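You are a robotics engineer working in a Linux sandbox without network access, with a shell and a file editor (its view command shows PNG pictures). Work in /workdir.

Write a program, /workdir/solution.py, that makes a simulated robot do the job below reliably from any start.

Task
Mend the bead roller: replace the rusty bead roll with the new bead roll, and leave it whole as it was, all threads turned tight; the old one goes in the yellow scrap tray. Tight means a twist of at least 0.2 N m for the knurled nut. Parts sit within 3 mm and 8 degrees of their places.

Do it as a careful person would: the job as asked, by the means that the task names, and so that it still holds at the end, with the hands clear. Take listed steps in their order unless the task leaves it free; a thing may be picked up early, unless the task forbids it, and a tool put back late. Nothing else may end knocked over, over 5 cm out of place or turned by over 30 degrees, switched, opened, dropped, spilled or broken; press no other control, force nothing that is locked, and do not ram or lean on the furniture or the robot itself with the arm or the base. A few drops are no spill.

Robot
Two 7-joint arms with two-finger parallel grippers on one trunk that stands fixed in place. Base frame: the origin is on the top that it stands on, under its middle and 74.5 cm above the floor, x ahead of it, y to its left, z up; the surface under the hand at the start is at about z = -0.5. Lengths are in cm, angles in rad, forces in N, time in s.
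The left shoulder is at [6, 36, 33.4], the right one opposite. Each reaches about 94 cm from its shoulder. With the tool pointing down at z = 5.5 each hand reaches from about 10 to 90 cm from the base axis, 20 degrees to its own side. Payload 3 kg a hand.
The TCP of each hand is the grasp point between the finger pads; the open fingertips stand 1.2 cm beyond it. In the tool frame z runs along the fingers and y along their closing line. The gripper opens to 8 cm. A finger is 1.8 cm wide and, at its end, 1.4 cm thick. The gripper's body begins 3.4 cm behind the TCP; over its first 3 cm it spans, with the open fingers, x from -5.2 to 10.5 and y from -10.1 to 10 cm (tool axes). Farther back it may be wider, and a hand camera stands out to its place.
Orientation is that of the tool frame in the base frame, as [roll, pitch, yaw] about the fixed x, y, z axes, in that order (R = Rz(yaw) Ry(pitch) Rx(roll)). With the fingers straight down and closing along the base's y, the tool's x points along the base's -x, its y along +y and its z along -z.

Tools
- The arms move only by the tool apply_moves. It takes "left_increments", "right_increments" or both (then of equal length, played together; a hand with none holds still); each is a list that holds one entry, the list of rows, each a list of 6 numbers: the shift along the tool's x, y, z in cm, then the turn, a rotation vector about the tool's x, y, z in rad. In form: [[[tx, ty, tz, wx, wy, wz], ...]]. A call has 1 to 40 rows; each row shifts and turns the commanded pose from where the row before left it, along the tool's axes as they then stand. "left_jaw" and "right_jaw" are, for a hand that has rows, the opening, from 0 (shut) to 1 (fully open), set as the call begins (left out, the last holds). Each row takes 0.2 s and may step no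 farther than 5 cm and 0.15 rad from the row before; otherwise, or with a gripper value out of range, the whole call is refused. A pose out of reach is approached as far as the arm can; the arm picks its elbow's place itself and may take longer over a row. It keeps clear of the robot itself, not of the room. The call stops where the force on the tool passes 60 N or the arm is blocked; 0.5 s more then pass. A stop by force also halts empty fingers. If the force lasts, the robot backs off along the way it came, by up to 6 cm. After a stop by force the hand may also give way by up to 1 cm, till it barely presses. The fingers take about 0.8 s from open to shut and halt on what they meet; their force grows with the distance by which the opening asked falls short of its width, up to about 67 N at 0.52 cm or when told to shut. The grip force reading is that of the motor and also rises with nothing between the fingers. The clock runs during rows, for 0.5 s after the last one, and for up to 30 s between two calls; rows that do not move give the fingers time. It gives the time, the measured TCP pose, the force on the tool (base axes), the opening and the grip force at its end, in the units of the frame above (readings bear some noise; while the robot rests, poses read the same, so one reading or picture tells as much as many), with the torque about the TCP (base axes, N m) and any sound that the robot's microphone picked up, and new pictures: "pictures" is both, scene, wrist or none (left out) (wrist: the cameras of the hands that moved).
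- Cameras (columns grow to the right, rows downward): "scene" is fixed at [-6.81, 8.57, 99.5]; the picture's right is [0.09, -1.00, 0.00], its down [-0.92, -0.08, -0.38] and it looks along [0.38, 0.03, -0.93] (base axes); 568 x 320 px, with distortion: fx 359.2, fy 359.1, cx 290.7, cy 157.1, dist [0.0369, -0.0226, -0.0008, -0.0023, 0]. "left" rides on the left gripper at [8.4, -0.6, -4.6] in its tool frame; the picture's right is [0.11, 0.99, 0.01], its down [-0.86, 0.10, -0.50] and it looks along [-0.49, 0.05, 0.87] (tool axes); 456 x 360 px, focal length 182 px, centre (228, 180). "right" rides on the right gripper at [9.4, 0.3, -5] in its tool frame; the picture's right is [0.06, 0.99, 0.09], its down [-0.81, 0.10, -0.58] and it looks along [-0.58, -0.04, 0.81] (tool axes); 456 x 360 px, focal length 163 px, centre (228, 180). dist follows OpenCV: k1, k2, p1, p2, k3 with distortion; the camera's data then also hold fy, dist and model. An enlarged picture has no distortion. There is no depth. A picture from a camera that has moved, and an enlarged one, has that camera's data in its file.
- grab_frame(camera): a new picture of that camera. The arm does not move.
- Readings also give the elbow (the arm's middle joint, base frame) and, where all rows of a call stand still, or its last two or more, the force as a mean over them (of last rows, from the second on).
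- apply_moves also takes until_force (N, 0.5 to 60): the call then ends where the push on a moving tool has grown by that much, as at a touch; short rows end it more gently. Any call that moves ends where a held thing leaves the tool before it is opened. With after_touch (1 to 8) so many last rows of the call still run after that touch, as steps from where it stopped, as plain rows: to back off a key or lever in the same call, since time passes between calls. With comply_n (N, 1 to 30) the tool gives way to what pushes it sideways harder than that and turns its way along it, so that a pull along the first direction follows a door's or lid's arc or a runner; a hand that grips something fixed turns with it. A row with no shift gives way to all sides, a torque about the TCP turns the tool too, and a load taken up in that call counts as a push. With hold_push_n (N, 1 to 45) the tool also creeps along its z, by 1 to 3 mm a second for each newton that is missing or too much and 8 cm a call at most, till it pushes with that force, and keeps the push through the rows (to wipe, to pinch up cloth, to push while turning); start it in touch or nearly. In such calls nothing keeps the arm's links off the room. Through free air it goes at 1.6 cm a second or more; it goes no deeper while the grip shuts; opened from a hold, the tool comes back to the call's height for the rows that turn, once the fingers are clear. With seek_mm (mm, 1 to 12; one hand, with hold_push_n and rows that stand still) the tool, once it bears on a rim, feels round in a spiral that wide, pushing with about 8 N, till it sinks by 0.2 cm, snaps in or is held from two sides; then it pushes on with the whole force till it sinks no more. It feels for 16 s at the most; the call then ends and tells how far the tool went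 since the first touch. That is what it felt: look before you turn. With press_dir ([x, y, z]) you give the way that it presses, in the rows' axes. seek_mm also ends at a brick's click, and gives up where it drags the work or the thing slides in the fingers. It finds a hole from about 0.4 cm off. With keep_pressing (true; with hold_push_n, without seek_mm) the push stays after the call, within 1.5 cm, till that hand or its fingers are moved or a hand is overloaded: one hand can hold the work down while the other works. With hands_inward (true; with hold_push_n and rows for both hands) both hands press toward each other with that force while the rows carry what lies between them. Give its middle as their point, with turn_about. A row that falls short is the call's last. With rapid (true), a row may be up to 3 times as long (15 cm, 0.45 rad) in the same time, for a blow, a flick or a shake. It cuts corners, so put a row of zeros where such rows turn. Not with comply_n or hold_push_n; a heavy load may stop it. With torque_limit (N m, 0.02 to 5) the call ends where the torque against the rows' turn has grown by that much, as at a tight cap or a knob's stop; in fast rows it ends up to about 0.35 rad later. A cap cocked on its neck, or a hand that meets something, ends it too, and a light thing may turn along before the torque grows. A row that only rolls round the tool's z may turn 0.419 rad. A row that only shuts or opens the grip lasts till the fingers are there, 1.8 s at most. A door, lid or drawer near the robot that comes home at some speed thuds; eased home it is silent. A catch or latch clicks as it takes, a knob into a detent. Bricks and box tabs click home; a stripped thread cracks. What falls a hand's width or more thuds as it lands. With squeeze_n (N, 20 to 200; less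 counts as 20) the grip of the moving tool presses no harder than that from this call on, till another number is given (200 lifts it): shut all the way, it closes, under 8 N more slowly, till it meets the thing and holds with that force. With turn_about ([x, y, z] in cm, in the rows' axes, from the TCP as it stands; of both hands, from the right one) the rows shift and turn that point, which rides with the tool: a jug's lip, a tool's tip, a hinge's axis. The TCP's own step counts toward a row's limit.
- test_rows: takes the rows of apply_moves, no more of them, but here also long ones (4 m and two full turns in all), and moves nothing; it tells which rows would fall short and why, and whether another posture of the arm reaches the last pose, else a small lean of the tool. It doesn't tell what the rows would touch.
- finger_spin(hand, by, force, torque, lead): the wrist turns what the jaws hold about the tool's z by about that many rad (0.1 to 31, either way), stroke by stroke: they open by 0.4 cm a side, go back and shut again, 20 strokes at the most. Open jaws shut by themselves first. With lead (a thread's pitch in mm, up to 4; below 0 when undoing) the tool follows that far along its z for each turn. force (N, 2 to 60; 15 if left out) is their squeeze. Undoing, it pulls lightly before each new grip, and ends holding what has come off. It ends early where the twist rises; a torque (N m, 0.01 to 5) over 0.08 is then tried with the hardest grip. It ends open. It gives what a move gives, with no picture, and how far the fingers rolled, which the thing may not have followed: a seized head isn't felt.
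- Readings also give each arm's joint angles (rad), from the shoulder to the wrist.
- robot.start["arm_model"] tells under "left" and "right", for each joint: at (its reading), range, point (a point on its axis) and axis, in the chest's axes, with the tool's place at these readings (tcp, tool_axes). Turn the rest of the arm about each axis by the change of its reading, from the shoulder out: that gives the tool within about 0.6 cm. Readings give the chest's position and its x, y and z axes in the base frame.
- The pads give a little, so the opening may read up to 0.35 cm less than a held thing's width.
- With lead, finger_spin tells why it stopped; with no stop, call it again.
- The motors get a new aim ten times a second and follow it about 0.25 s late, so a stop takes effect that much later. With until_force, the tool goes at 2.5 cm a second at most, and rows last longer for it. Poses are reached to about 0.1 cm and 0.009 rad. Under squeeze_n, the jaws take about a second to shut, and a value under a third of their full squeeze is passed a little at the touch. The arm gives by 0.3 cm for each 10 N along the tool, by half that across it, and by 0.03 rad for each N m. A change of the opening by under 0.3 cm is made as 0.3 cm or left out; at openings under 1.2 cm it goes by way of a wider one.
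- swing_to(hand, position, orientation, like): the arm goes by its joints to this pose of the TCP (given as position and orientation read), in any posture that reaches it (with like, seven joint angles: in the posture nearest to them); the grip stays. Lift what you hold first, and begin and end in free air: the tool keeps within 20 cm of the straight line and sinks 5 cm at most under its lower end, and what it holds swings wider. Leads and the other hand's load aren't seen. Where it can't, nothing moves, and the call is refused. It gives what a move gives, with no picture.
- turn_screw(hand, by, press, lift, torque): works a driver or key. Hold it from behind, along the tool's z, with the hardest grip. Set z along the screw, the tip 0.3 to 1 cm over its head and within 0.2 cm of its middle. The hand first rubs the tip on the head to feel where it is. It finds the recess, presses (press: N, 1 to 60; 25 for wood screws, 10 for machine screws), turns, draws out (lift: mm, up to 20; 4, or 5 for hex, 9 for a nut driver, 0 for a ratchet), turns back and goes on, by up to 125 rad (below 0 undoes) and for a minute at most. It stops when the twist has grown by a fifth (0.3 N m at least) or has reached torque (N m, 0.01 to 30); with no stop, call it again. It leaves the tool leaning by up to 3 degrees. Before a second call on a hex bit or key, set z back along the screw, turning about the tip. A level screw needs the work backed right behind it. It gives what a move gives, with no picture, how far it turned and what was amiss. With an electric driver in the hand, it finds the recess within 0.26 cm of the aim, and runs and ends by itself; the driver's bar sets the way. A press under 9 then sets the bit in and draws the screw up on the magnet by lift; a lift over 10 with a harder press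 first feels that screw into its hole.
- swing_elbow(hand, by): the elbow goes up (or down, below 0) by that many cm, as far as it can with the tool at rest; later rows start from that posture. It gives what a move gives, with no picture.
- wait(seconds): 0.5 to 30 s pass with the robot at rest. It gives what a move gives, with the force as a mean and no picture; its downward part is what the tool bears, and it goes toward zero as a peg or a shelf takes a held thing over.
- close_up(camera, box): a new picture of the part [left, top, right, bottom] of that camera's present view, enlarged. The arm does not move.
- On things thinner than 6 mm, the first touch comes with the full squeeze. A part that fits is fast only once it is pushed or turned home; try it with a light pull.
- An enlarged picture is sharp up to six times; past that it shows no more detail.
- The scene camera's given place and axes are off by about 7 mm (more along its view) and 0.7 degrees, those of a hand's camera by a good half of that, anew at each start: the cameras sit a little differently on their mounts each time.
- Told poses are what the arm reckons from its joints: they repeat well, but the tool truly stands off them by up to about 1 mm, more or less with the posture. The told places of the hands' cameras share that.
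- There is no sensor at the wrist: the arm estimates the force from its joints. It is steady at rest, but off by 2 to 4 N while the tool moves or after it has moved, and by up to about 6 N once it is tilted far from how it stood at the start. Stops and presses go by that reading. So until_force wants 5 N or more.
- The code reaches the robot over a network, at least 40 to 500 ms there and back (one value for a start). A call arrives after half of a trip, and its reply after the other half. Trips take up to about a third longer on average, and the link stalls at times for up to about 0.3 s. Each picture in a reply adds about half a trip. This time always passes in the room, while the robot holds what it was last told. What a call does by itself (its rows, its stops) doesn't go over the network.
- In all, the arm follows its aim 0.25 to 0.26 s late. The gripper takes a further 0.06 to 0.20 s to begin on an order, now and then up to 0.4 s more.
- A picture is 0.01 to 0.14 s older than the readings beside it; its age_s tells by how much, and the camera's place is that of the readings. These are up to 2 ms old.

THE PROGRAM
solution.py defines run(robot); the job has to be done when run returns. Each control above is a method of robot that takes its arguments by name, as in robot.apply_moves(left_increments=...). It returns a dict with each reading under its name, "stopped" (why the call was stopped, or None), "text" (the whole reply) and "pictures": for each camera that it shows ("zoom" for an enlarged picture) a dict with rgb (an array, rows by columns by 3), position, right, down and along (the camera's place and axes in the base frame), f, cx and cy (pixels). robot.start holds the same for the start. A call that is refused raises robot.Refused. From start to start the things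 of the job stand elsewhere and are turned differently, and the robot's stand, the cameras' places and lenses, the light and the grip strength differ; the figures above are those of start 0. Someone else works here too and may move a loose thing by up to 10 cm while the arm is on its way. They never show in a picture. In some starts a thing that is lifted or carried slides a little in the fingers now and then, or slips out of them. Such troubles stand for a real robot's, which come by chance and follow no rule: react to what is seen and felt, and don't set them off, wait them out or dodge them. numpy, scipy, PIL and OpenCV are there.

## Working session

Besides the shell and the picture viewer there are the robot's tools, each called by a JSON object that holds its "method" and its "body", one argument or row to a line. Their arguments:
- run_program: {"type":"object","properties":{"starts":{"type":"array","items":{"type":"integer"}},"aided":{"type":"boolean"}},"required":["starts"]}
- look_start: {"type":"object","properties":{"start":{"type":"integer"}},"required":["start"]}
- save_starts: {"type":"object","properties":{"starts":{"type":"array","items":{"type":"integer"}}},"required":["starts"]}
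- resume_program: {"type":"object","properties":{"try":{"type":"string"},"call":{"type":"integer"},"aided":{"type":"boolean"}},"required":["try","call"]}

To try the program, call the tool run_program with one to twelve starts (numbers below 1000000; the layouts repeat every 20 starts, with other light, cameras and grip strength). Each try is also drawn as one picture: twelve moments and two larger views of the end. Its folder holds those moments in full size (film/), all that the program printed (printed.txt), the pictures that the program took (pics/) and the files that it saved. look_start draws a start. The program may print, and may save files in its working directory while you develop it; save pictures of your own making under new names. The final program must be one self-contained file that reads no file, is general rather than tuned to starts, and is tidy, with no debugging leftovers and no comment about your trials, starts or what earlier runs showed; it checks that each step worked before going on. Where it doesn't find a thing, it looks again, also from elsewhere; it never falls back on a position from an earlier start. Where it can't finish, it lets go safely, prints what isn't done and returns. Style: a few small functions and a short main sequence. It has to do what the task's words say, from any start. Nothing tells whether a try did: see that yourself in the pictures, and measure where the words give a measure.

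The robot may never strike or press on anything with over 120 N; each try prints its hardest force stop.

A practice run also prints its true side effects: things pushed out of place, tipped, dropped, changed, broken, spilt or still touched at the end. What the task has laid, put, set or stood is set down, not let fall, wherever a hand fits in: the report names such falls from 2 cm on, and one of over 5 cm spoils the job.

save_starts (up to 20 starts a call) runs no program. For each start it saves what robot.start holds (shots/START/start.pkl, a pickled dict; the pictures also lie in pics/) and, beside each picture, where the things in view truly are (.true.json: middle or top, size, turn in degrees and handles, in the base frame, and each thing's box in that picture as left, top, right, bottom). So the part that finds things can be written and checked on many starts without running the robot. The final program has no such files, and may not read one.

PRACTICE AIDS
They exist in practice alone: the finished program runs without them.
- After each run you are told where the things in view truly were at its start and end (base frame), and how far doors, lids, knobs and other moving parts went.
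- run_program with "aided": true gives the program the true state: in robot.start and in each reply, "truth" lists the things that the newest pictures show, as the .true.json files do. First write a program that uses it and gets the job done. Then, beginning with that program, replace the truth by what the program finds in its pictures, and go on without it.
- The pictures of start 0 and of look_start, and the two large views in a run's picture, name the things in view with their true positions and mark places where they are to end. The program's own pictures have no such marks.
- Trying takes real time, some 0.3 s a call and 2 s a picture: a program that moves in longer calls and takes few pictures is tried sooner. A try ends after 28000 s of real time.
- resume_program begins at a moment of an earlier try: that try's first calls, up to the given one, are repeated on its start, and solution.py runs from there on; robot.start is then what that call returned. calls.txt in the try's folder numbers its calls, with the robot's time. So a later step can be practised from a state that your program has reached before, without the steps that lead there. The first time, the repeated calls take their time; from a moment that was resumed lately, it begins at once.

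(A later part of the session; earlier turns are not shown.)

```bash
cd /workdir && wc -l dev/src/* && cat dev/src/1_shapes.py dev/src/2_pictures.py
```

```text
  272 dev/src/1_shapes.py
  196 dev/src/2_pictures.py
   90 dev/src/3_arm.py
  172 dev/src/4_scene.py
  117 dev/src/5_moves.py
  251 dev/src/6_steps.py
 1098 total
"""Mend the bead roller: take it apart, scrap the rusty roll, fit the new one and put it together again.

Every thing has a shape of convex pieces. It is found by its colour and measured by laying the edges of that shape
on the pictures of the hand cameras. Lengths are in cm, angles in rad.
"""
import itertools
from functools import cached_property

import cv2
import numpy as np
from scipy.spatial import ConvexHull, cKDTree
from scipy.spatial.transform import Rotation


class Trouble(Exception):
    """A step has not worked."""


# ---------------------------------------------------------------- poses

def pose(at=(0, 0, 0), turn=(0, 0, 0)):
    """A 4x4 pose from a place and a rotation vector or matrix."""
    T = np.eye(4)
    T[:3, :3] = turn if np.ndim(turn) == 2 else cv2.Rodrigues(np.array(turn, float))[0]
    T[:3, 3] = at
    return T


def level(at, yaw):
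    return pose(at, (0, 0, yaw))


def pointing(at, yaw, pitch=0.0):
    """A hand pose with the fingers down. The camera is on the side that yaw points to; pitch raises that side."""
    return level(at, yaw) @ pose(turn=(np.pi, 0, 0)) @ pose(turn=(0, pitch, 0))


def raised(T, by):
    return pose((0, 0, by)) @ T


def drawn_back(hand, by):
    return hand @ pose((0, 0, -by))


def inv(T):
    return np.linalg.inv(T)


def apply(T, points):
    """The points as moved by a pose, or by each of many poses."""
    shift = T[:3, 3] if T.ndim == 2 else T[:, None, :3, 3]
    return np.asarray(points, float) @ np.swapaxes(T[..., :3, :3], -1, -2) + shift


def place(T):
    return T[..., :3, 3]


def heading(T):
    return np.arctan2(T[..., 1, 0], T[..., 0, 0])


def lean(hand):
    """The angle between the fingers and straight down."""
    return np.arccos(np.clip(-hand[..., 2, 2], -1, 1))


def turn_of(T):
    return Rotation.from_matrix(T[:3, :3]).as_rotvec()


def norm(v):
    return np.linalg.norm(v, axis=-1)


def unit(v):
    return v / (norm(v)[..., None] + 1e-12)


def wrap(angle):
    return (angle + np.pi) % (2 * np.pi) - np.pi


# ---------------------------------------------------------------- shapes

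class Solid:
    """A convex piece of a thing: its faces, and its edges with the two faces that meet there."""

    def __init__(self, points):
        self.points = np.array(points, float)
        hull = ConvexHull(self.points)
        faces = hull.equations
        self.faces = np.unique(faces.round(4), axis=0)
        i, k = np.nonzero(hull.neighbors > np.arange(len(faces))[:, None])
        j = hull.neighbors[i, k]
        bend = np.sum(faces[i, :3] * faces[j, :3], axis=1)
        i, j, k, bend = (a[bend < 0.99999] for a in (i, j, k, bend))
        self.starts = self.points[hull.simplices[i, k - 1]]
        self.spans = self.points[hull.simplices[i, k - 2]] - self.starts
        self.sides, self.sharp = np.stack([faces[i], faces[j]]), bend < 0.75

    def outline(self, eye, spacing):
        """Points and directions along the edges that show from the eye."""
        front = (self.sides @ np.append(eye, 1) > 0).sum(axis=0)
        shown = (front == 1) | ((front == 2) & self.sharp)
        starts, spans = self.starts[shown], self.spans[shown]
        ends = np.cumsum(np.append(0, norm(spans)))
        along = np.arange(spacing / 2, ends[-1], spacing)
        n = np.searchsorted(ends, along) - 1
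        return starts[n] + unit(spans[n]) * (along - ends[n])[:, None], unit(spans[n])

    def hides(self, eye, points, margin=0.01):
        height = self.faces[:, :3] @ eye + self.faces[:, 3] - margin
        rate = (points - eye) @ self.faces[:, :3].T + 1e-12
        t = -height / rate
        return np.where(rate < 0, t, 0).max(axis=1).clip(0) < np.where(rate > 0, t, 1).min(axis=1).clip(None, 1)

    def distance(self, points):
        return (points @ self.faces[:, :3].T + self.faces[:, 3]).max(axis=-1)

    def skin(self, spacing):
        """Points spread over the surface."""
        low, high = self.points.min(axis=0), self.points.max(axis=0)
        grid = box(*[np.linspace(a, b, int((b - a) / spacing) + 2) for a, b in zip(low, high)])
        heights = grid @ self.faces[:, :3].T + self.faces[:, 3]
        depth = heights.max(axis=1)
        return (grid - depth[:, None] * self.faces[heights.argmax(axis=1), :3])[abs(depth) < spacing / 2]


def box(x, y, z):
    """All points with these coordinates; a single number stands for minus and plus that much."""
    return np.array(list(itertools.product(*[(-a, a) if np.isscalar(a) else a for a in (x, y, z)])), float)


def prism(xs, section):
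    return np.array([(x, y, z) for x in xs for y, z in section], float)


def upright(profile, x=0.0, y=0.0):
    """Points of a turned piece, from (height, radius) pairs."""
    angles = np.linspace(0, 2 * np.pi, 36, endpoint=False)
    return np.array([(x + r * np.cos(a), y + r * np.sin(a), h) for h, r in profile for a in angles])


def lying(profile, z=0.0):
    return upright(profile, x=z)[:, ::-1]


def mirrored(pieces, axis=0):
    return pieces + [p * np.where(np.arange(3) == axis, -1, 1) for p in pieces]


def hole(z, radius, x=0.0, y=0.0):
    """A thin disc that stands for the rim of a hole."""
    return upright([(z - 0.1, radius), (z + 0.015, radius)], x, y)


# The proportions of the things. Their size is measured in the pictures. A first piece is what others may lie on.
CHEEK = prism((4.3, 5.7), [(0.64, 1.2), (3, 1.2), (3, 5.7), (2.2, 8), (0.79, 8), (0.64, 7.85)])
FRAME = [box(10, 5.5, (0, 1.2))] + mirrored(mirrored([CHEEK, hole(1.2, 0.45, 8.6, 4.1)], 1) + [
    box((4.3, 5.7), 0.64, (1.2, 5.7)), lying([(0.6, 1.6), (3.5, 1.6)], 3),
    upright([(1.2, 0.8), (9.4, 0.8)], 8), upright([(9.4, 0.39), (10.85, 0.39), (11, 0.28)], 8)])
ROLL = [lying([(-3.5, 1.6), (3.5, 1.6)]), lying([(-0.45, 1.6), (-0.12, 1.85), (0.12, 1.85), (0.45, 1.6)]),
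        lying([(-4.2, 0.8), (4.2, 0.8)]), lying([(-6, 0.52), (-5.9, 0.6), (5.9, 0.6), (6, 0.52)])]
KEEPER = [box(1.035, 1.36, (1.03, 2.39)), box(0.7, 0.56, (0, 1.03))] + mirrored([box((0.78, 1.035), 1.07, (0.35, 1))])
BAR = [box(9.6, 1.5, (0, 0.8))] + mirrored([hole(0.8, 0.45, 8)])
NUT = [upright([(0.4, 1.46), (1.4, 1.46)]), upright([(0, 0.8), (0.4, 0.8)]), hole(1.4, 0.4)]
REST = [box(7.5, 4, (0, 1.15))] + mirrored(
    [box((4.6, 5.6), 1.55, (1.15, 2.75))] + mirrored([box((4.6, 5.6), (0.72, 1.55), (2.75, 3.55))], 1))
TRAY = ([box(9.6, 6.5, (0, 0.4))] + mirrored([box((9.2, 9.6), 6.5, (0, 3))])
        + mirrored([box(9.6, (6.1, 6.5), (0, 3))], 1))
LEAFLET = [prism((-21, 21), [(0, 0), (19.3, 0), (12.35, 26.5)])]
TRUNK = [upright([(0, 7), (100, 7)])] + mirrored([upright([(0, 8.5), (45, 10)], 6, 36)], 1)
STUD_LENGTH, PITCH = 0.8, 0.125

# The hand in tool axes. A finger's y counts from the face of its pad.
FINGER = [Solid(p) for p in (
    box(0.868, (0, 0.935), (-0.42, 1.11)), prism((-0.84, 0.84), [(0.9, -0.42), (1.447, -0.42), (1.447, 1), (0.9, 1.11)]),
    np.vstack([box(0.84, (0.776, 1.569), [-0.42]), box(1.11, (1.934, 2.7), [-2.47])]))]
KNUCKLE = [Solid(box(1.15, (1.1, 2.75), (-3.6, -1.9)))]
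PALM = [Solid(np.vstack([box(1.5, 10.1, [-3.4]), box(2.3, 10.3, (-5, -10))]))]
FITTINGS = [Solid(p) for p in (
    box((-5.2, -2.3), 1.4, (-8, -3.8)), np.vstack([box((8, 9.6), 1.5, [-3.8]), box((6.7, 10.9), 1.6, (-5, -7.5))]),
    np.vstack([box([7], 0.7, (-5.5, -7)), box([2], 0.7, (-8, -9.5))]))]
WRIST = Solid(upright([(-10, 6), (-28, 6)]))
FINGER_SKIN = np.vstack([s.skin(0.5) for s in FINGER + KNUCKLE])
HAND_SKIN = np.vstack([s.skin(0.9) for s in PALM + FITTINGS] + [WRIST.skin(3)])


class Thing:
    """A thing with its shape, and its pose on whatever carries it: the frame, a hand or the table."""
    grounds = {"mat"}

    def __init__(self, name, colour, pieces, lies=(pose(),)):
        self.name, self.colour, self.lies = name, colour, lies
        self.carrier = self.local = None
        self.reshape(pieces)

    def reshape(self, pieces):
        self.solids = [Solid(p) for p in pieces]
        points = np.vstack(pieces)
        self.corners = box(*zip(points.min(axis=0), points.max(axis=0)))
        self.bounds, self.span = Solid(self.corners), np.ptp(points, axis=0).max()
        self.skin = np.vstack([s.skin(self.span / 15) for s in self.solids])

    def stretch(self, factors):
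        self.reshape([s.points * factors for s in self.solids])

    @property
    def pose(self):
        return self.carrier.pose @ self.local if self.carrier else self.local

    def put(self, T, carrier=None):
        self.carrier, self.local = carrier, inv(carrier.pose) @ T if carrier else T

    def marks(self):
        """Points that should show the thing's colour, and points round it that should show the ground."""
        x, y, z = self.corners[0] - np.array([1, 1, 0]) * (0.8 + self.span / 30)
        along = np.linspace(-1, 1, 10)
        return (self.skin[np.arange(80) * 7919 % len(self.skin)] * (0.9, 0.9, 1),
                np.vstack([box(x * along, y, [z]), box(x, y * along, [z])]))

    def distance(self, points):
        """How near the nearest of the points comes."""
        points = apply(inv(self.pose), points)
        rough = self.bounds.distance(points)
        near = points[rough < 2]
        return min(s.distance(near).min() for s in self.solids) if len(near) else rough.min()


class Leaflet(Thing):
    def marks(self):
        """It hides the ground behind it, so it is told by its front edge alone."""
        along = np.linspace(-20, 20, 20)
        return box(along, (1.2, 2), [1]), np.vstack([box(along, [-2], [0]), box((-25, -23, 23, 25), (0, 1, 2), [0])])


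class Part(Thing):
    """A thing that has a seat on the frame.

    depth: how far it slides down into the seat. width: what the jaws span. grips: hand poses in its own axes.
    turns: the turns that leave it looking the same.
    """
    grounds = {"mat", "wood", "brass", "teal"}

    def __init__(self, name, colour, pieces, seat, depth, width, grips, turns=(pose(),), lies=(pose(),)):
        super().__init__(name, colour, pieces, lies)
        self.seat, self.depth, self.width, self.grips, self.turns = pose(seat), depth, width, grips, turns


def make_parts(size):
    """The nuts, the bar, the keepers and the rolls of a roller of this size."""
    def sized(pieces, *seat):
        return [p * size for p in pieces], np.multiply(seat, size)

    def from_above(height):
        return [pointing((0, 0, height), yaw) for yaw in (0, np.pi)]

    spins = [level((0, 0, 0), yaw) for yaw in np.arange(12) * np.pi / 6]
    rolls = [spin @ pose(turn=(a, 0, 0)) for spin in spins[::6] for a in np.arange(40) * np.pi / 20]
    on_barrel = [pointing((x * size, 0, 0), 0, pitch) @ pose((0, 0, -0.33))
                 for x in (1.65, -1.65, 2.5, -2.5) for pitch in (0, 0.15, 0.3, 0.45)]
    on_bead = [pose((0, 0, 1.85 * size))]
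    nuts = [Part("knurled nut", "brass", *sized(NUT, x, 0, 10.2), STUD_LENGTH * size, 2.9 * size,
                 from_above(1.55)[:1], spins) for x in (8, -8)]
    bar = Part("bridge bar", "teal", *sized(BAR, 0, 0, 9.4), 1.6 * size, 3 * size, from_above(1.35))
    keepers = [Part("keeper", "brass", *sized(KEEPER, x, 0, 7), size, 2.8 * size, from_above(size + 1.35))
               for x in (5, -5)]
    old, new = (Part(name, colour, *sized(ROLL, 0, 0, 6.3), 2.5 * size, 3.2 * size, on_barrel, rolls, on_bead)
                for name, colour in (("rusty roll", "rust"), ("new roll", "grey")))
    return nuts, bar, keepers, old, new


# ---------------------------------------------------------------- pictures

# Logarithms of red and of blue over green, less those of the mat in the same picture.
COLOURS = {"mat": (0, 0), "grey": (0.15, 0.06), "teal": (-0.12, 0.12), "brass": (0.36, -0.45), "wood": (0.32, -0.13),
           "rust": (0.6, -0.2)}
AHEAD, ASIDE = np.arange(4, 74), np.arange(-56, 66)
TABLE = box(AHEAD, ASIDE, [0])


def sample(image, pixels):
    return cv2.remap(image, pixels.astype(np.float32), None, cv2.INTER_LINEAR, borderMode=cv2.BORDER_REPLICATE)


def hidden(points, things, margin):
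    """Which of the points lie behind one of the things; all in the camera's axes."""
    behind = np.zeros(len(points), bool)
    for solids, T in things:
        for solid in solids:
            behind |= solid.hides(place(inv(T)), apply(inv(T), points), margin)
    return behind


def jaws(opening):
    return [level((0, 0, 0), yaw) @ pose((0, opening / 2, 0)) for yaw in (0, np.pi)]


class View:
    """A picture from a hand's camera."""

    def __init__(self, picture, arm):
        self.rgb, self.arm, self.opening = np.asarray(picture["rgb"]), arm, arm.opening
        axes = np.column_stack([picture[k] for k in ("right", "down", "along")])
        self.told = pose(picture["position"], Rotation.from_matrix(axes).as_matrix())
        arm.told_mounts.append(inv(arm.pose) @ self.told)
        self.f, self.centre = picture["f"], np.array([picture["cx"], picture["cy"]]) - 0.5
        self.size = np.array(self.rgb.shape[1::-1])
        self.tone = np.sqrt(cv2.GaussianBlur(self.rgb.astype(np.float32), (0, 0), 0.7) + 4)

    @property
    def hand(self):
        return self.told @ inv(np.mean(self.arm.told_mounts, axis=0))

    @property
    def from_base(self):
        return inv(self.hand @ self.arm.mount)

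    def pixels(self, points):
        """Where points that are given in the camera's axes lie in the picture."""
        return self.centre + self.f * points[..., :2] / points[..., 2:].clip(1e-3)

    def holds(self, pixels):
        return np.all((pixels > 3) & (pixels < self.size - 4), axis=-1)

    def own_hand(self, mount):
        """The fingers, and the rest of the hand, in the camera's axes."""
        fingers = [inv(mount) @ jaw for jaw in jaws(self.opening)]
        return [(FINGER, T) for T in fingers], [(KNUCKLE, T) for T in fingers] + [(PALM, inv(mount))]

    def pick(self, image, points, outside):
        """What an image of this view's size has at these points of the base frame."""
        pixels = self.pixels(apply(self.from_base, points))
        column, row = np.moveaxis(pixels.round().clip(0, self.size - 1).astype(int), -1, 0)
        values = image[row, column]
        values[~self.holds(pixels)] = outside
        return values

    @cached_property
    def labels(self):
        """For each pixel the number of the nearest of the COLOURS, or -1 on the hand and what it holds."""
        logs = np.log(cv2.medianBlur(self.rgb, 3) + 8.0)
        hues = logs[..., ::2] - logs[..., 1:2]
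        table = self.pick(hues, TABLE[::3], 0)
        green = np.vstack([table[table.sum(axis=1) < -0.1], [(-0.25, -0.18)]])
        mat = green[cKDTree(green).query_ball_point(green, 0.05, return_length=True).argmax()]
        labels = norm(hues[:, :, None] - mat - list(COLOURS.values())).argmin(axis=2).astype(np.int16)
        load = [(self.arm.load.solids, inv(self.arm.mount) @ self.arm.load.local)] if self.arm.load else []
        for solids, T in itertools.chain(load, *self.own_hand(self.arm.mount)):
            for solid in solids:
                points = apply(T, solid.skin(0.5))
                rim = cv2.convexHull(self.pixels(points[points[:, 2] > 0.5]).astype(np.int32))
                cv2.polylines(cv2.fillConvexPoly(labels, rim, -1), [rim], True, -1, 7)
        return labels

    def shows(self, colour, points):
        """Which of the points of the base frame have this colour, and which are in view at all."""
        labels = self.pick(self.labels, points, -1)
        return labels == list(COLOURS).index(colour), labels >= 0


def colour_scores(views, thing, poses):
    """For each pose, how well the thing would cover a patch of its colour that ends at its foot."""
    inner, around = (apply(poses, points) for points in thing.marks())
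    coloured, in_view = np.sum([view.shows(thing.colour, inner) for view in views], axis=(0, 3))
    ground = np.any([view.shows(colour, around)[0] for view in views for colour in thing.grounds - {thing.colour}], 0)
    return coloured / np.maximum(in_view, 60) * ground.mean(axis=1) ** 2


def colour_share(view, colour, points, things):
    """The share of the points in plain view that have the colour. Points and things are in the camera's axes."""
    coloured, in_view = view.shows(colour, apply(inv(view.from_base), points[~hidden(points, things, 0)]))
    return (coloured.sum() + 2) / (in_view.sum() + 2)


def borne_out(edges, colour):
    return edges > 0.3 and colour > 0.3


def edge_scores(view, things, moves, width):
    """For each move in the base frame, how well the edges of things[0] would then lie on contrast in the picture."""
    points, normals = edge_points(view, things, 0)
    if not len(points):
        return np.zeros(len(moves))
    seen = apply(things[0][1], points)
    across = normals * np.maximum(1, width * view.f / seen[:, 2:])
    pixels = view.pixels(apply(view.from_base @ moves @ inv(view.from_base), seen))
    contrast = norm(sample(view.tone, pixels + across) - sample(view.tone, pixels - across))
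    return np.sum(np.minimum(contrast, 2) * view.holds(pixels), axis=1)


def edge_points(view, things, which, step=5):
    """The visible edge points of things[which] in its own axes, and their normals in the picture.

    things: (solids, pose in the camera's axes) for everything that may be in the way.
    """
    solids, T = things[which]
    eye = place(inv(T))
    found = [s.outline(eye, step * norm(eye - s.points.mean(axis=0)) / view.f) for s in solids]
    points, ways = (np.concatenate(a) for a in zip(*found))
    owner = np.repeat(np.arange(len(solids)), [len(p) for p, _ in found])
    seen = apply(T, points)
    keep = view.holds(view.pixels(seen))
    for n, solid in enumerate(solids):
        test = keep & (owner != n)
        keep[test] = ~solid.hides(eye, points[test])
    keep[keep] = ~hidden(seen[keep], things[:which] + things[which + 1:], -0.03)
    way = unit(view.pixels(apply(T, points[keep] + 0.01 * ways[keep])) - view.pixels(seen[keep]))
    return points[keep], way[:, ::-1] * [1, -1]


def nearest_edges(view, pixels, normals, reach):
    """For each pixel, how far along its normal the picture has an edge, and how much to trust it."""
    steps = np.arange(-np.ceil(reach) - 1.5, np.ceil(reach) + 2, 0.5)
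    line = pixels[:, None] + steps[:, None] * normals[:, None]
    side = normals[:, None, ::-1] * [1, -1]
    tone = np.mean([sample(view.tone, line + a * side) for a in (-2, -1, 0, 1, 2)], axis=0)
    slope = norm(tone[:, 2:] - tone[:, :-2])
    before, here, after = slope[:, :-2], slope[:, 1:-1], slope[:, 2:]
    merit = np.sqrt(here) * ((here >= before) & (here > after)) * np.exp(-(steps[2:-2] / reach) ** 2)
    best = np.arange(len(pixels)), merit.argmax(axis=1)
    fine = (before[best] - after[best]) / np.minimum(before[best] - 2 * here[best] + after[best], -1e-6)
    return steps[2:-2][best[1]] + fine.clip(-1, 1) / 4, (merit[best] > 0) * np.clip(here[best] / 0.25 - 0.4, 0, 1)


def support(view, things, which):
    """The share of a thing's edges that the picture bears out."""
    points, normals = edge_points(view, things, which)
    if len(points) < 12:
        return 0.0
    seen = apply(things[which][1], points)
    slack = max(1.0, 0.05 * view.f / np.median(seen[:, 2]))
    gaps, trust = nearest_edges(view, view.pixels(seen), normals, 3 * slack)
    return np.mean((abs(gaps) < slack) * np.minimum(2 * trust, 1))


def match(views, scene, leeway, reaches):
    """The changes to a scene that lay its edges on those in the pictures.

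    scene(changes, view) gives the things to fit and the things that only hide them, in the camera's axes.
    leeway tells how large each change is likely to be; reaches are the search widths of the rounds.
    """
    basis = np.diag(leeway)[np.flatnonzero(leeway)]
    x = np.zeros(len(basis))
    for reach in reaches:
        found = []
        for view in views:
            fitted, hiding = scene(x @ basis, view)
            nudged = [scene(x @ basis + 1e-3 * change, view)[0] for change in basis]
            for n, (_, T) in enumerate(fitted):
                points, normals = edge_points(view, fitted + hiding, n)
                if len(points):
                    width = max(1.5, reach * view.f / np.median(apply(T, points)[:, 2]))
                    pixels = view.pixels(apply(T, points))
                    moved = np.array([view.pixels(apply(other[n][1], points)) - pixels for other in nudged])
                    found.append((np.sum(moved * normals, axis=2).T * 1e3, np.full(len(points), width / 3),
                                  *nearest_edges(view, pixels, normals, width)))
        if not found:
            break
        slopes, spread, gaps, trust = (np.concatenate(a) for a in zip(*found))
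        step = np.zeros(len(x))
        for _ in range(8):
            weighed = slopes.T * trust / (spread ** 2 + (gaps - slopes @ step) ** 2) / 4
            step = np.linalg.solve(weighed @ slopes + np.eye(len(x)), weighed @ gaps - x)
        x += step
    return x @ basis
```

```bash
cd /workdir && cat dev/src/3_arm.py dev/src/4_scene.py
```

```text
# ---------------------------------------------------------------- arms

STILL = [0.0] * 6
# Places from which a hand overlooks the table. At the first it is out of the other arm's way.
LOOKOUTS = {"right": [(42, -32, 33), (36, 2, 33), (54, -12, 36)], "left": [(38, 56, 35), (38, 28, 33), (54, 40, 36)]}


class Arm:
    def __init__(self, robot, name):
        self.robot, self.name, self.load = robot, name, None
        self.side = 1 if name == "left" else -1
        self.shoulder = np.add(robot.start["arm_model"][name]["point"][0], robot.start["chest position"])
        self.lookouts = [pointing(at, np.pi, 0.3) for at in LOOKOUTS[name]]
        self.note(robot.start)
        self.told_mounts = []
        self.lens = View(robot.start["pictures"][name], self)
        self.mount = self.told_mounts[0]

    def note(self, reply):
        turn = Rotation.from_euler("xyz", reply[f"{self.name}_orientation"])
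        self.pose = pose(reply[f"{self.name}_position"], turn.as_matrix())
        self.opening, self.stopped = reply[f"{self.name}_gripper_width"], reply.get("stopped")

    def wrist(self, hand):
        """Where the wrist is, from the shoulder, at this pose of the hand."""
        return place(drawn_back(hand, 21)) - self.shoulder

    def bearing(self, hand):
        return np.arctan2(self.wrist(hand)[..., 1], self.wrist(hand)[..., 0])

    def twist(self, hand):
        """How far the last joint stands from the middle of its range at this pose of the hand."""
        return wrap(heading(hand) - self.bearing(hand) - np.pi + self.side * np.pi / 4)

    def strain(self, hand):
        """Zero where the arm has room to spare at this pose of the hand, and about one at the end of its range."""
        wrist = self.wrist(hand)
        excess = (33 - norm(wrist[..., :2])) / 3, (norm(wrist) - 72) / 6, (abs(self.twist(hand)) - 2.1) / 0.6
        return np.max(excess, axis=0).clip(0)

    def path(self, start, goal, stride=4.0, bow=0.0):
        """Hand poses from start to goal, turning the way that the wrist has room for. bow bends the line aside."""
        a, b = place(start), place(goal)
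        swing = self.twist(goal) - self.twist(start) + self.bearing(goal) - self.bearing(start)
        tip = turn_of(inv(level(a, swing) @ start) @ goal)
        aside = bow * unit(np.cross(b - a, (0, 0, 1)))
        n = int(np.ceil(max(np.hypot(norm(b - a), np.pi * bow) / stride, (abs(swing) + norm(tip)) / 0.145) - 1e-3))
        return [pose(a + t * (b - a) + np.sin(np.pi * t) * aside,
                     (level(a, t * swing) @ start @ pose(turn=t * tip))[:3, :3]) for t in np.arange(1, n + 1) / n]

    def play(self, rows, opening=None, **options):
        """Runs the rows, and tells whether they ran to their end."""
        if opening is not None:
            options[f"{self.name}_jaw"] = float(min(opening / 8, 1))
        for n in range(0, max(len(rows), 1), 40):
            self.note(self.robot.apply_moves(**{f"{self.name}_increments": [rows[n:n + 40] or [STILL]]}, **options))
            if self.stopped:
                break
        if self.load and self.opening < self.load.width / 2:
            raise Trouble(f"the {self.unload().name} slipped out of the fingers")
        return not self.stopped

    def unload(self, carrier=None):
        part, self.load = self.load, None
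        part.put(part.pose, carrier)
        return part

    def follow(self, poses, **options):
        steps = [inv(a) @ b for a, b in zip([self.pose] + poses, poses)]
        return self.play([np.append(place(step), turn_of(step)).round(5).tolist() for step in steps], **options)

    def move(self, goal, stride=4.0, **options):
        return self.follow(self.path(self.pose, goal, stride), **options)

    def look(self, points=None):
        """A picture, enlarged to these points if any are given."""
        if points is None:
            view = View(self.robot.grab_frame(camera=self.name)["pictures"][self.name], self)
        else:
            size = self.lens.size
            pixels = self.lens.pixels(apply(inv(self.pose @ self.mount), points)).clip(0, size)
            low, high = pixels.min(axis=0), pixels.max(axis=0)
            half = size / 2 * np.clip(max((high - low + 30) / size), 0.25, 1)
            middle = np.clip((low + high) / 2, half, size - half)
            part = [int(v) for v in (*(middle - half), *(middle + half))]
            view = View(self.robot.close_up(camera=self.name, box=part)["pictures"]["zoom"], self)
        self.pose = view.hand
        return view


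# ---------------------------------------------------------------- what is where

# How far a thing is likely to be off: shift (3), turn (3), size, and length against width.
UNSIZED = (0.6, 0.6, 0.3, 0, 0, 0.08, 0.05, 0.03)
GUESSED = (0.6, 0.6, 0.15, 0, 0.03, 0.08, 0, 0)
STANDING = (0.2, 0.2, 0.03, 0, 0, 0.03, 0, 0)
LOOSE = (0.3, 0.3, 0.06, 0.005, 0.03, 0.05, 0, 0)
SEATED = (0.03, 0.03, 0.15, 0.005, 0.005, 0.03, 0, 0)
HELD = (0.15, 0.015, 0.15, 0.005, 0.05, 0.005, 0, 0)
WIDE, NEAR = (1, 0.8, 0.6, 0.45, 0.3, 0.2, 0.12, 0.08), (0.4, 0.3, 0.2, 0.12, 0.08)


def stretching(change):
    return 1 + change[6] + change[7] * np.array([1, -1, 0])


def spread(spots, yaws, T):
    """The pose T, turned by each of the yaws and shifted to each of the spots."""
    poses = np.tile([level((0, 0, 0), yaw) @ T for yaw in yaws], (len(spots), 1, 1))
    poses[:, :3, 3] += np.repeat(spots, len(yaws), axis=0)
    return poses


class Scene:
    """What is known about the arms and the things on the table."""

    def __init__(self, robot):
        self.arms = [Arm(robot, "right"), Arm(robot, "left")]
        self.at_work = self.arms[0]
        self.frame = Thing("bead roller", "teal", FRAME + [BAR[0] + (0, 0, 9.4)])
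        self.tray = Thing("scrap tray", "brass", TRAY)
        self.rest = Thing("roll rest", "wood", REST)
        self.stands = [self.frame, self.tray, self.rest]
        self.things = self.stands + [Leaflet("leaflet", "grey", LEAFLET), Thing("trunk", "grey", TRUNK)]
        self.things[-1].put(pose())
        self.height = 0.0
        self.bare = np.zeros(len(TABLE), bool)

    def known(self, but=()):
        return [thing for thing in self.things if thing.local is not None and thing not in but]

    def in_the_way(self, view, but=()):
        others = [(thing.solids, self.seen_pose(view, thing)) for thing in self.known(but)]
        return others + [*itertools.chain(*view.own_hand(view.arm.mount))]

    @staticmethod
    def seen_pose(view, thing):
        return inv(view.arm.mount) @ thing.local if thing.carrier is view.arm else view.from_base @ thing.pose

    def floor(self, points):
        """The points, set down on the table or on a plate that stands there."""
        points = points * (1, 1, 0) + (0, 0, self.height)
        for thing in set(self.stands) & set(self.known()):
            plate = thing.solids[0]
            over = plate.distance(apply(inv(thing.pose), points) * (1, 1, 0)) < 0.01
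            points[over, 2] = apply(thing.pose, plate.points)[:, 2].max()
        return points

    def clearance(self, points, but=()):
        return min(points[:, 2].min() - self.height + 0.6, *(thing.distance(points) for thing in self.known(but)))

    def note_mat(self, view):
        """Marks where the view shows the bare mat."""
        points = TABLE + (0, 0, self.height)
        bare, in_view = view.shows("mat", points)
        seen = apply(view.from_base, points)
        in_view &= (bare | ~hidden(seen, self.in_the_way(view), 0.7)) & (norm(seen) < 2 * view.told[2, 3])
        self.bare[in_view] = bare[in_view]
        taken = cv2.medianBlur(np.uint8(self.bare).reshape(len(AHEAD), -1), 5).ravel() == 0
        self.room = cKDTree(TABLE[taken]).query(TABLE)[0]
        self.table = Solid((TABLE[self.room > 2.5, None] + box(2.5, 2.5, 99)).reshape(-1, 3))

    def guesses(self, views, thing):
        """The few poses that best explain the patches of the thing's colour."""
        spots = self.floor(TABLE[(TABLE % (1 + (thing.span > 14)) == 0).all(axis=1)])
        spots = spots[self.table.distance(spots * (1, 1, 0)) < 0.6 * thing.corners[0, 1]]
        middles = spots + apply(thing.lies[0], thing.corners.mean(axis=0))
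        spots = spots[np.any([view.shows(thing.colour, middles + shift)[0] for view in views
                              for shift in box(thing.span / 8, thing.span / 8, [0])], axis=0)]
        yaws = np.arange(0, 2 * np.pi, min(np.pi / 10, 5 / thing.span))
        poses = np.vstack([spread(spots, yaws, lie) for lie in thing.lies])
        merit = colour_scores(views, thing, poses)
        for twin in self.known():
            merit[(twin.colour == thing.colour) & (norm(place(poses) - place(twin.pose)) < 2.5)] = 0
        for _ in range(4):
            if merit.max(initial=0) > 0.2:
                best = poses[merit.argmax()]
                merit[norm(place(poses) - place(best)) < 2.5] = 0
                yield best

    def snap(self, views, thing):
        """Slides and turns the thing to where its edges lie on the most contrast."""
        steps, middle = np.linspace(-1, 1, 13) * (0.8 + thing.span / 12), place(thing.pose)
        moves = spread(middle + box(steps, steps, [0]), np.linspace(-0.3, 0.3, 15), pose(-middle))
        merit = sum(edge_scores(view, [(thing.solids, view.from_base @ thing.pose)] + self.in_the_way(view, [thing]),
                                moves, (steps[1] - steps[0]) * 0.7) for view in views)
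        thing.put(moves[merit.argmax()] @ thing.pose)

    def measure(self, views, thing, leeway, reaches=NEAR):
        """Fits the thing to the views, and tells whether the first has its colour and the last its edges there."""
        own_axes = inv(level(place(thing.pose), heading(thing.pose))) @ thing.pose
        pivot = thing.local if isinstance(thing.carrier, Arm) else own_axes
        fixed = {view: (self.seen_pose(view, thing) @ inv(pivot), self.in_the_way(view, [thing])) for view in views}

        def seen(change, view):
            return fixed[view][0] @ pose(change[:3], change[3:6]) @ pivot @ np.diag([*stretching(change), 1])

        change = match(views, lambda change, view: ([(thing.solids, seen(change, view))], fixed[view][1]), leeway, reaches)
        first, last = views[0], views[-1]
        edges = support(last, [(thing.solids, seen(change, last))] + fixed[last][1], 0)
        colour = colour_share(first, thing.colour, apply(seen(change, first), thing.marks()[0]), fixed[first][1])
        if not borne_out(edges, colour):
            return False
        thing.local = thing.local @ inv(pivot) @ pose(change[:3], change[3:6]) @ pivot
        if change[6]:
            thing.stretch(stretching(change))
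        return True

    def recognise(self, views, thing, leeway=GUESSED):
        """Looks for the thing all over these views, and tells whether it is found. One view is looked into closer."""
        before = thing.carrier, thing.local
        thing.local = None
        for guess in list(self.guesses(views, thing)):
            thing.put(guess)
            if len(views) == 1:
                best = [views[0], views[0].arm.look(apply(guess, thing.corners * 1.3))]
            else:
                best = sorted(views, key=lambda view: colour_scores([view], thing, guess[None])[0])
                best.insert(0, best[-1])
            self.snap(best[1:], thing)
            if self.measure(best, thing, leeway, WIDE):
                return True
        thing.carrier, thing.local = before
        return False


def calibrate_on_fingers(arm, views):
    """Finds how the camera truly sits on the hand, from where it sees the fingers."""
    def improved(mount, leeway, reaches):
        change = match(views, lambda change, view: view.own_hand(mount @ pose(change[:3], change[3:])), leeway, reaches)
        return mount @ pose(change[:3], change[3:])

    def merit(mount):
        return np.mean([support(view, sum(view.own_hand(mount), []), n) for view in views for n in (0, 1)])

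    steps = np.linspace(-0.9, 0.9, 5)
    tries = [improved(arm.mount @ pose(at), [0.5] * 3 + [0] * 3, (0.3, 0.25, 0.2, 0.1)) for at in box(steps, steps, [0])]
    mount = improved(max(tries, key=merit), [0.5] * 3 + [0.004] * 3, (0.15, 0.1, 0.06, 0.04))
    if merit(mount) < 0.4:
        raise Trouble(f"the {arm.name} camera does not show its fingers clearly")
    arm.mount = mount


def calibrate_on_frame(frame, arm, finger_views, frame_views):
    """Measures the size and height of the roller together with the camera's seat, from views all round it."""
    def changed(change):
        return arm.mount @ pose(change[:3], change[3:6]), frame.pose @ level(change[6:9], change[9])

    def model(change, view):
        mount, T = changed(change)
        fingers, hand = view.own_hand(mount)
        if view in finger_views:
            return fingers, hand
        sag = pose(change[11:].reshape(-1, 3)[frame_views.index(view)])
        return [(frame.solids, inv(sag @ view.hand @ mount) @ T @ np.diag([1 + change[10]] * 3 + [1]))], fingers + hand

    leeway = [0.1] * 3 + [0.004] * 3 + [0.5, 0.5, 0.5, 0.03, 0.02] + [0.02] * 3 * len(frame_views)
    change = match(finger_views + frame_views, model, leeway, NEAR + (0.05,))
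    arm.mount, frame.local = changed(change)
    frame.stretch(1 + change[10])
```

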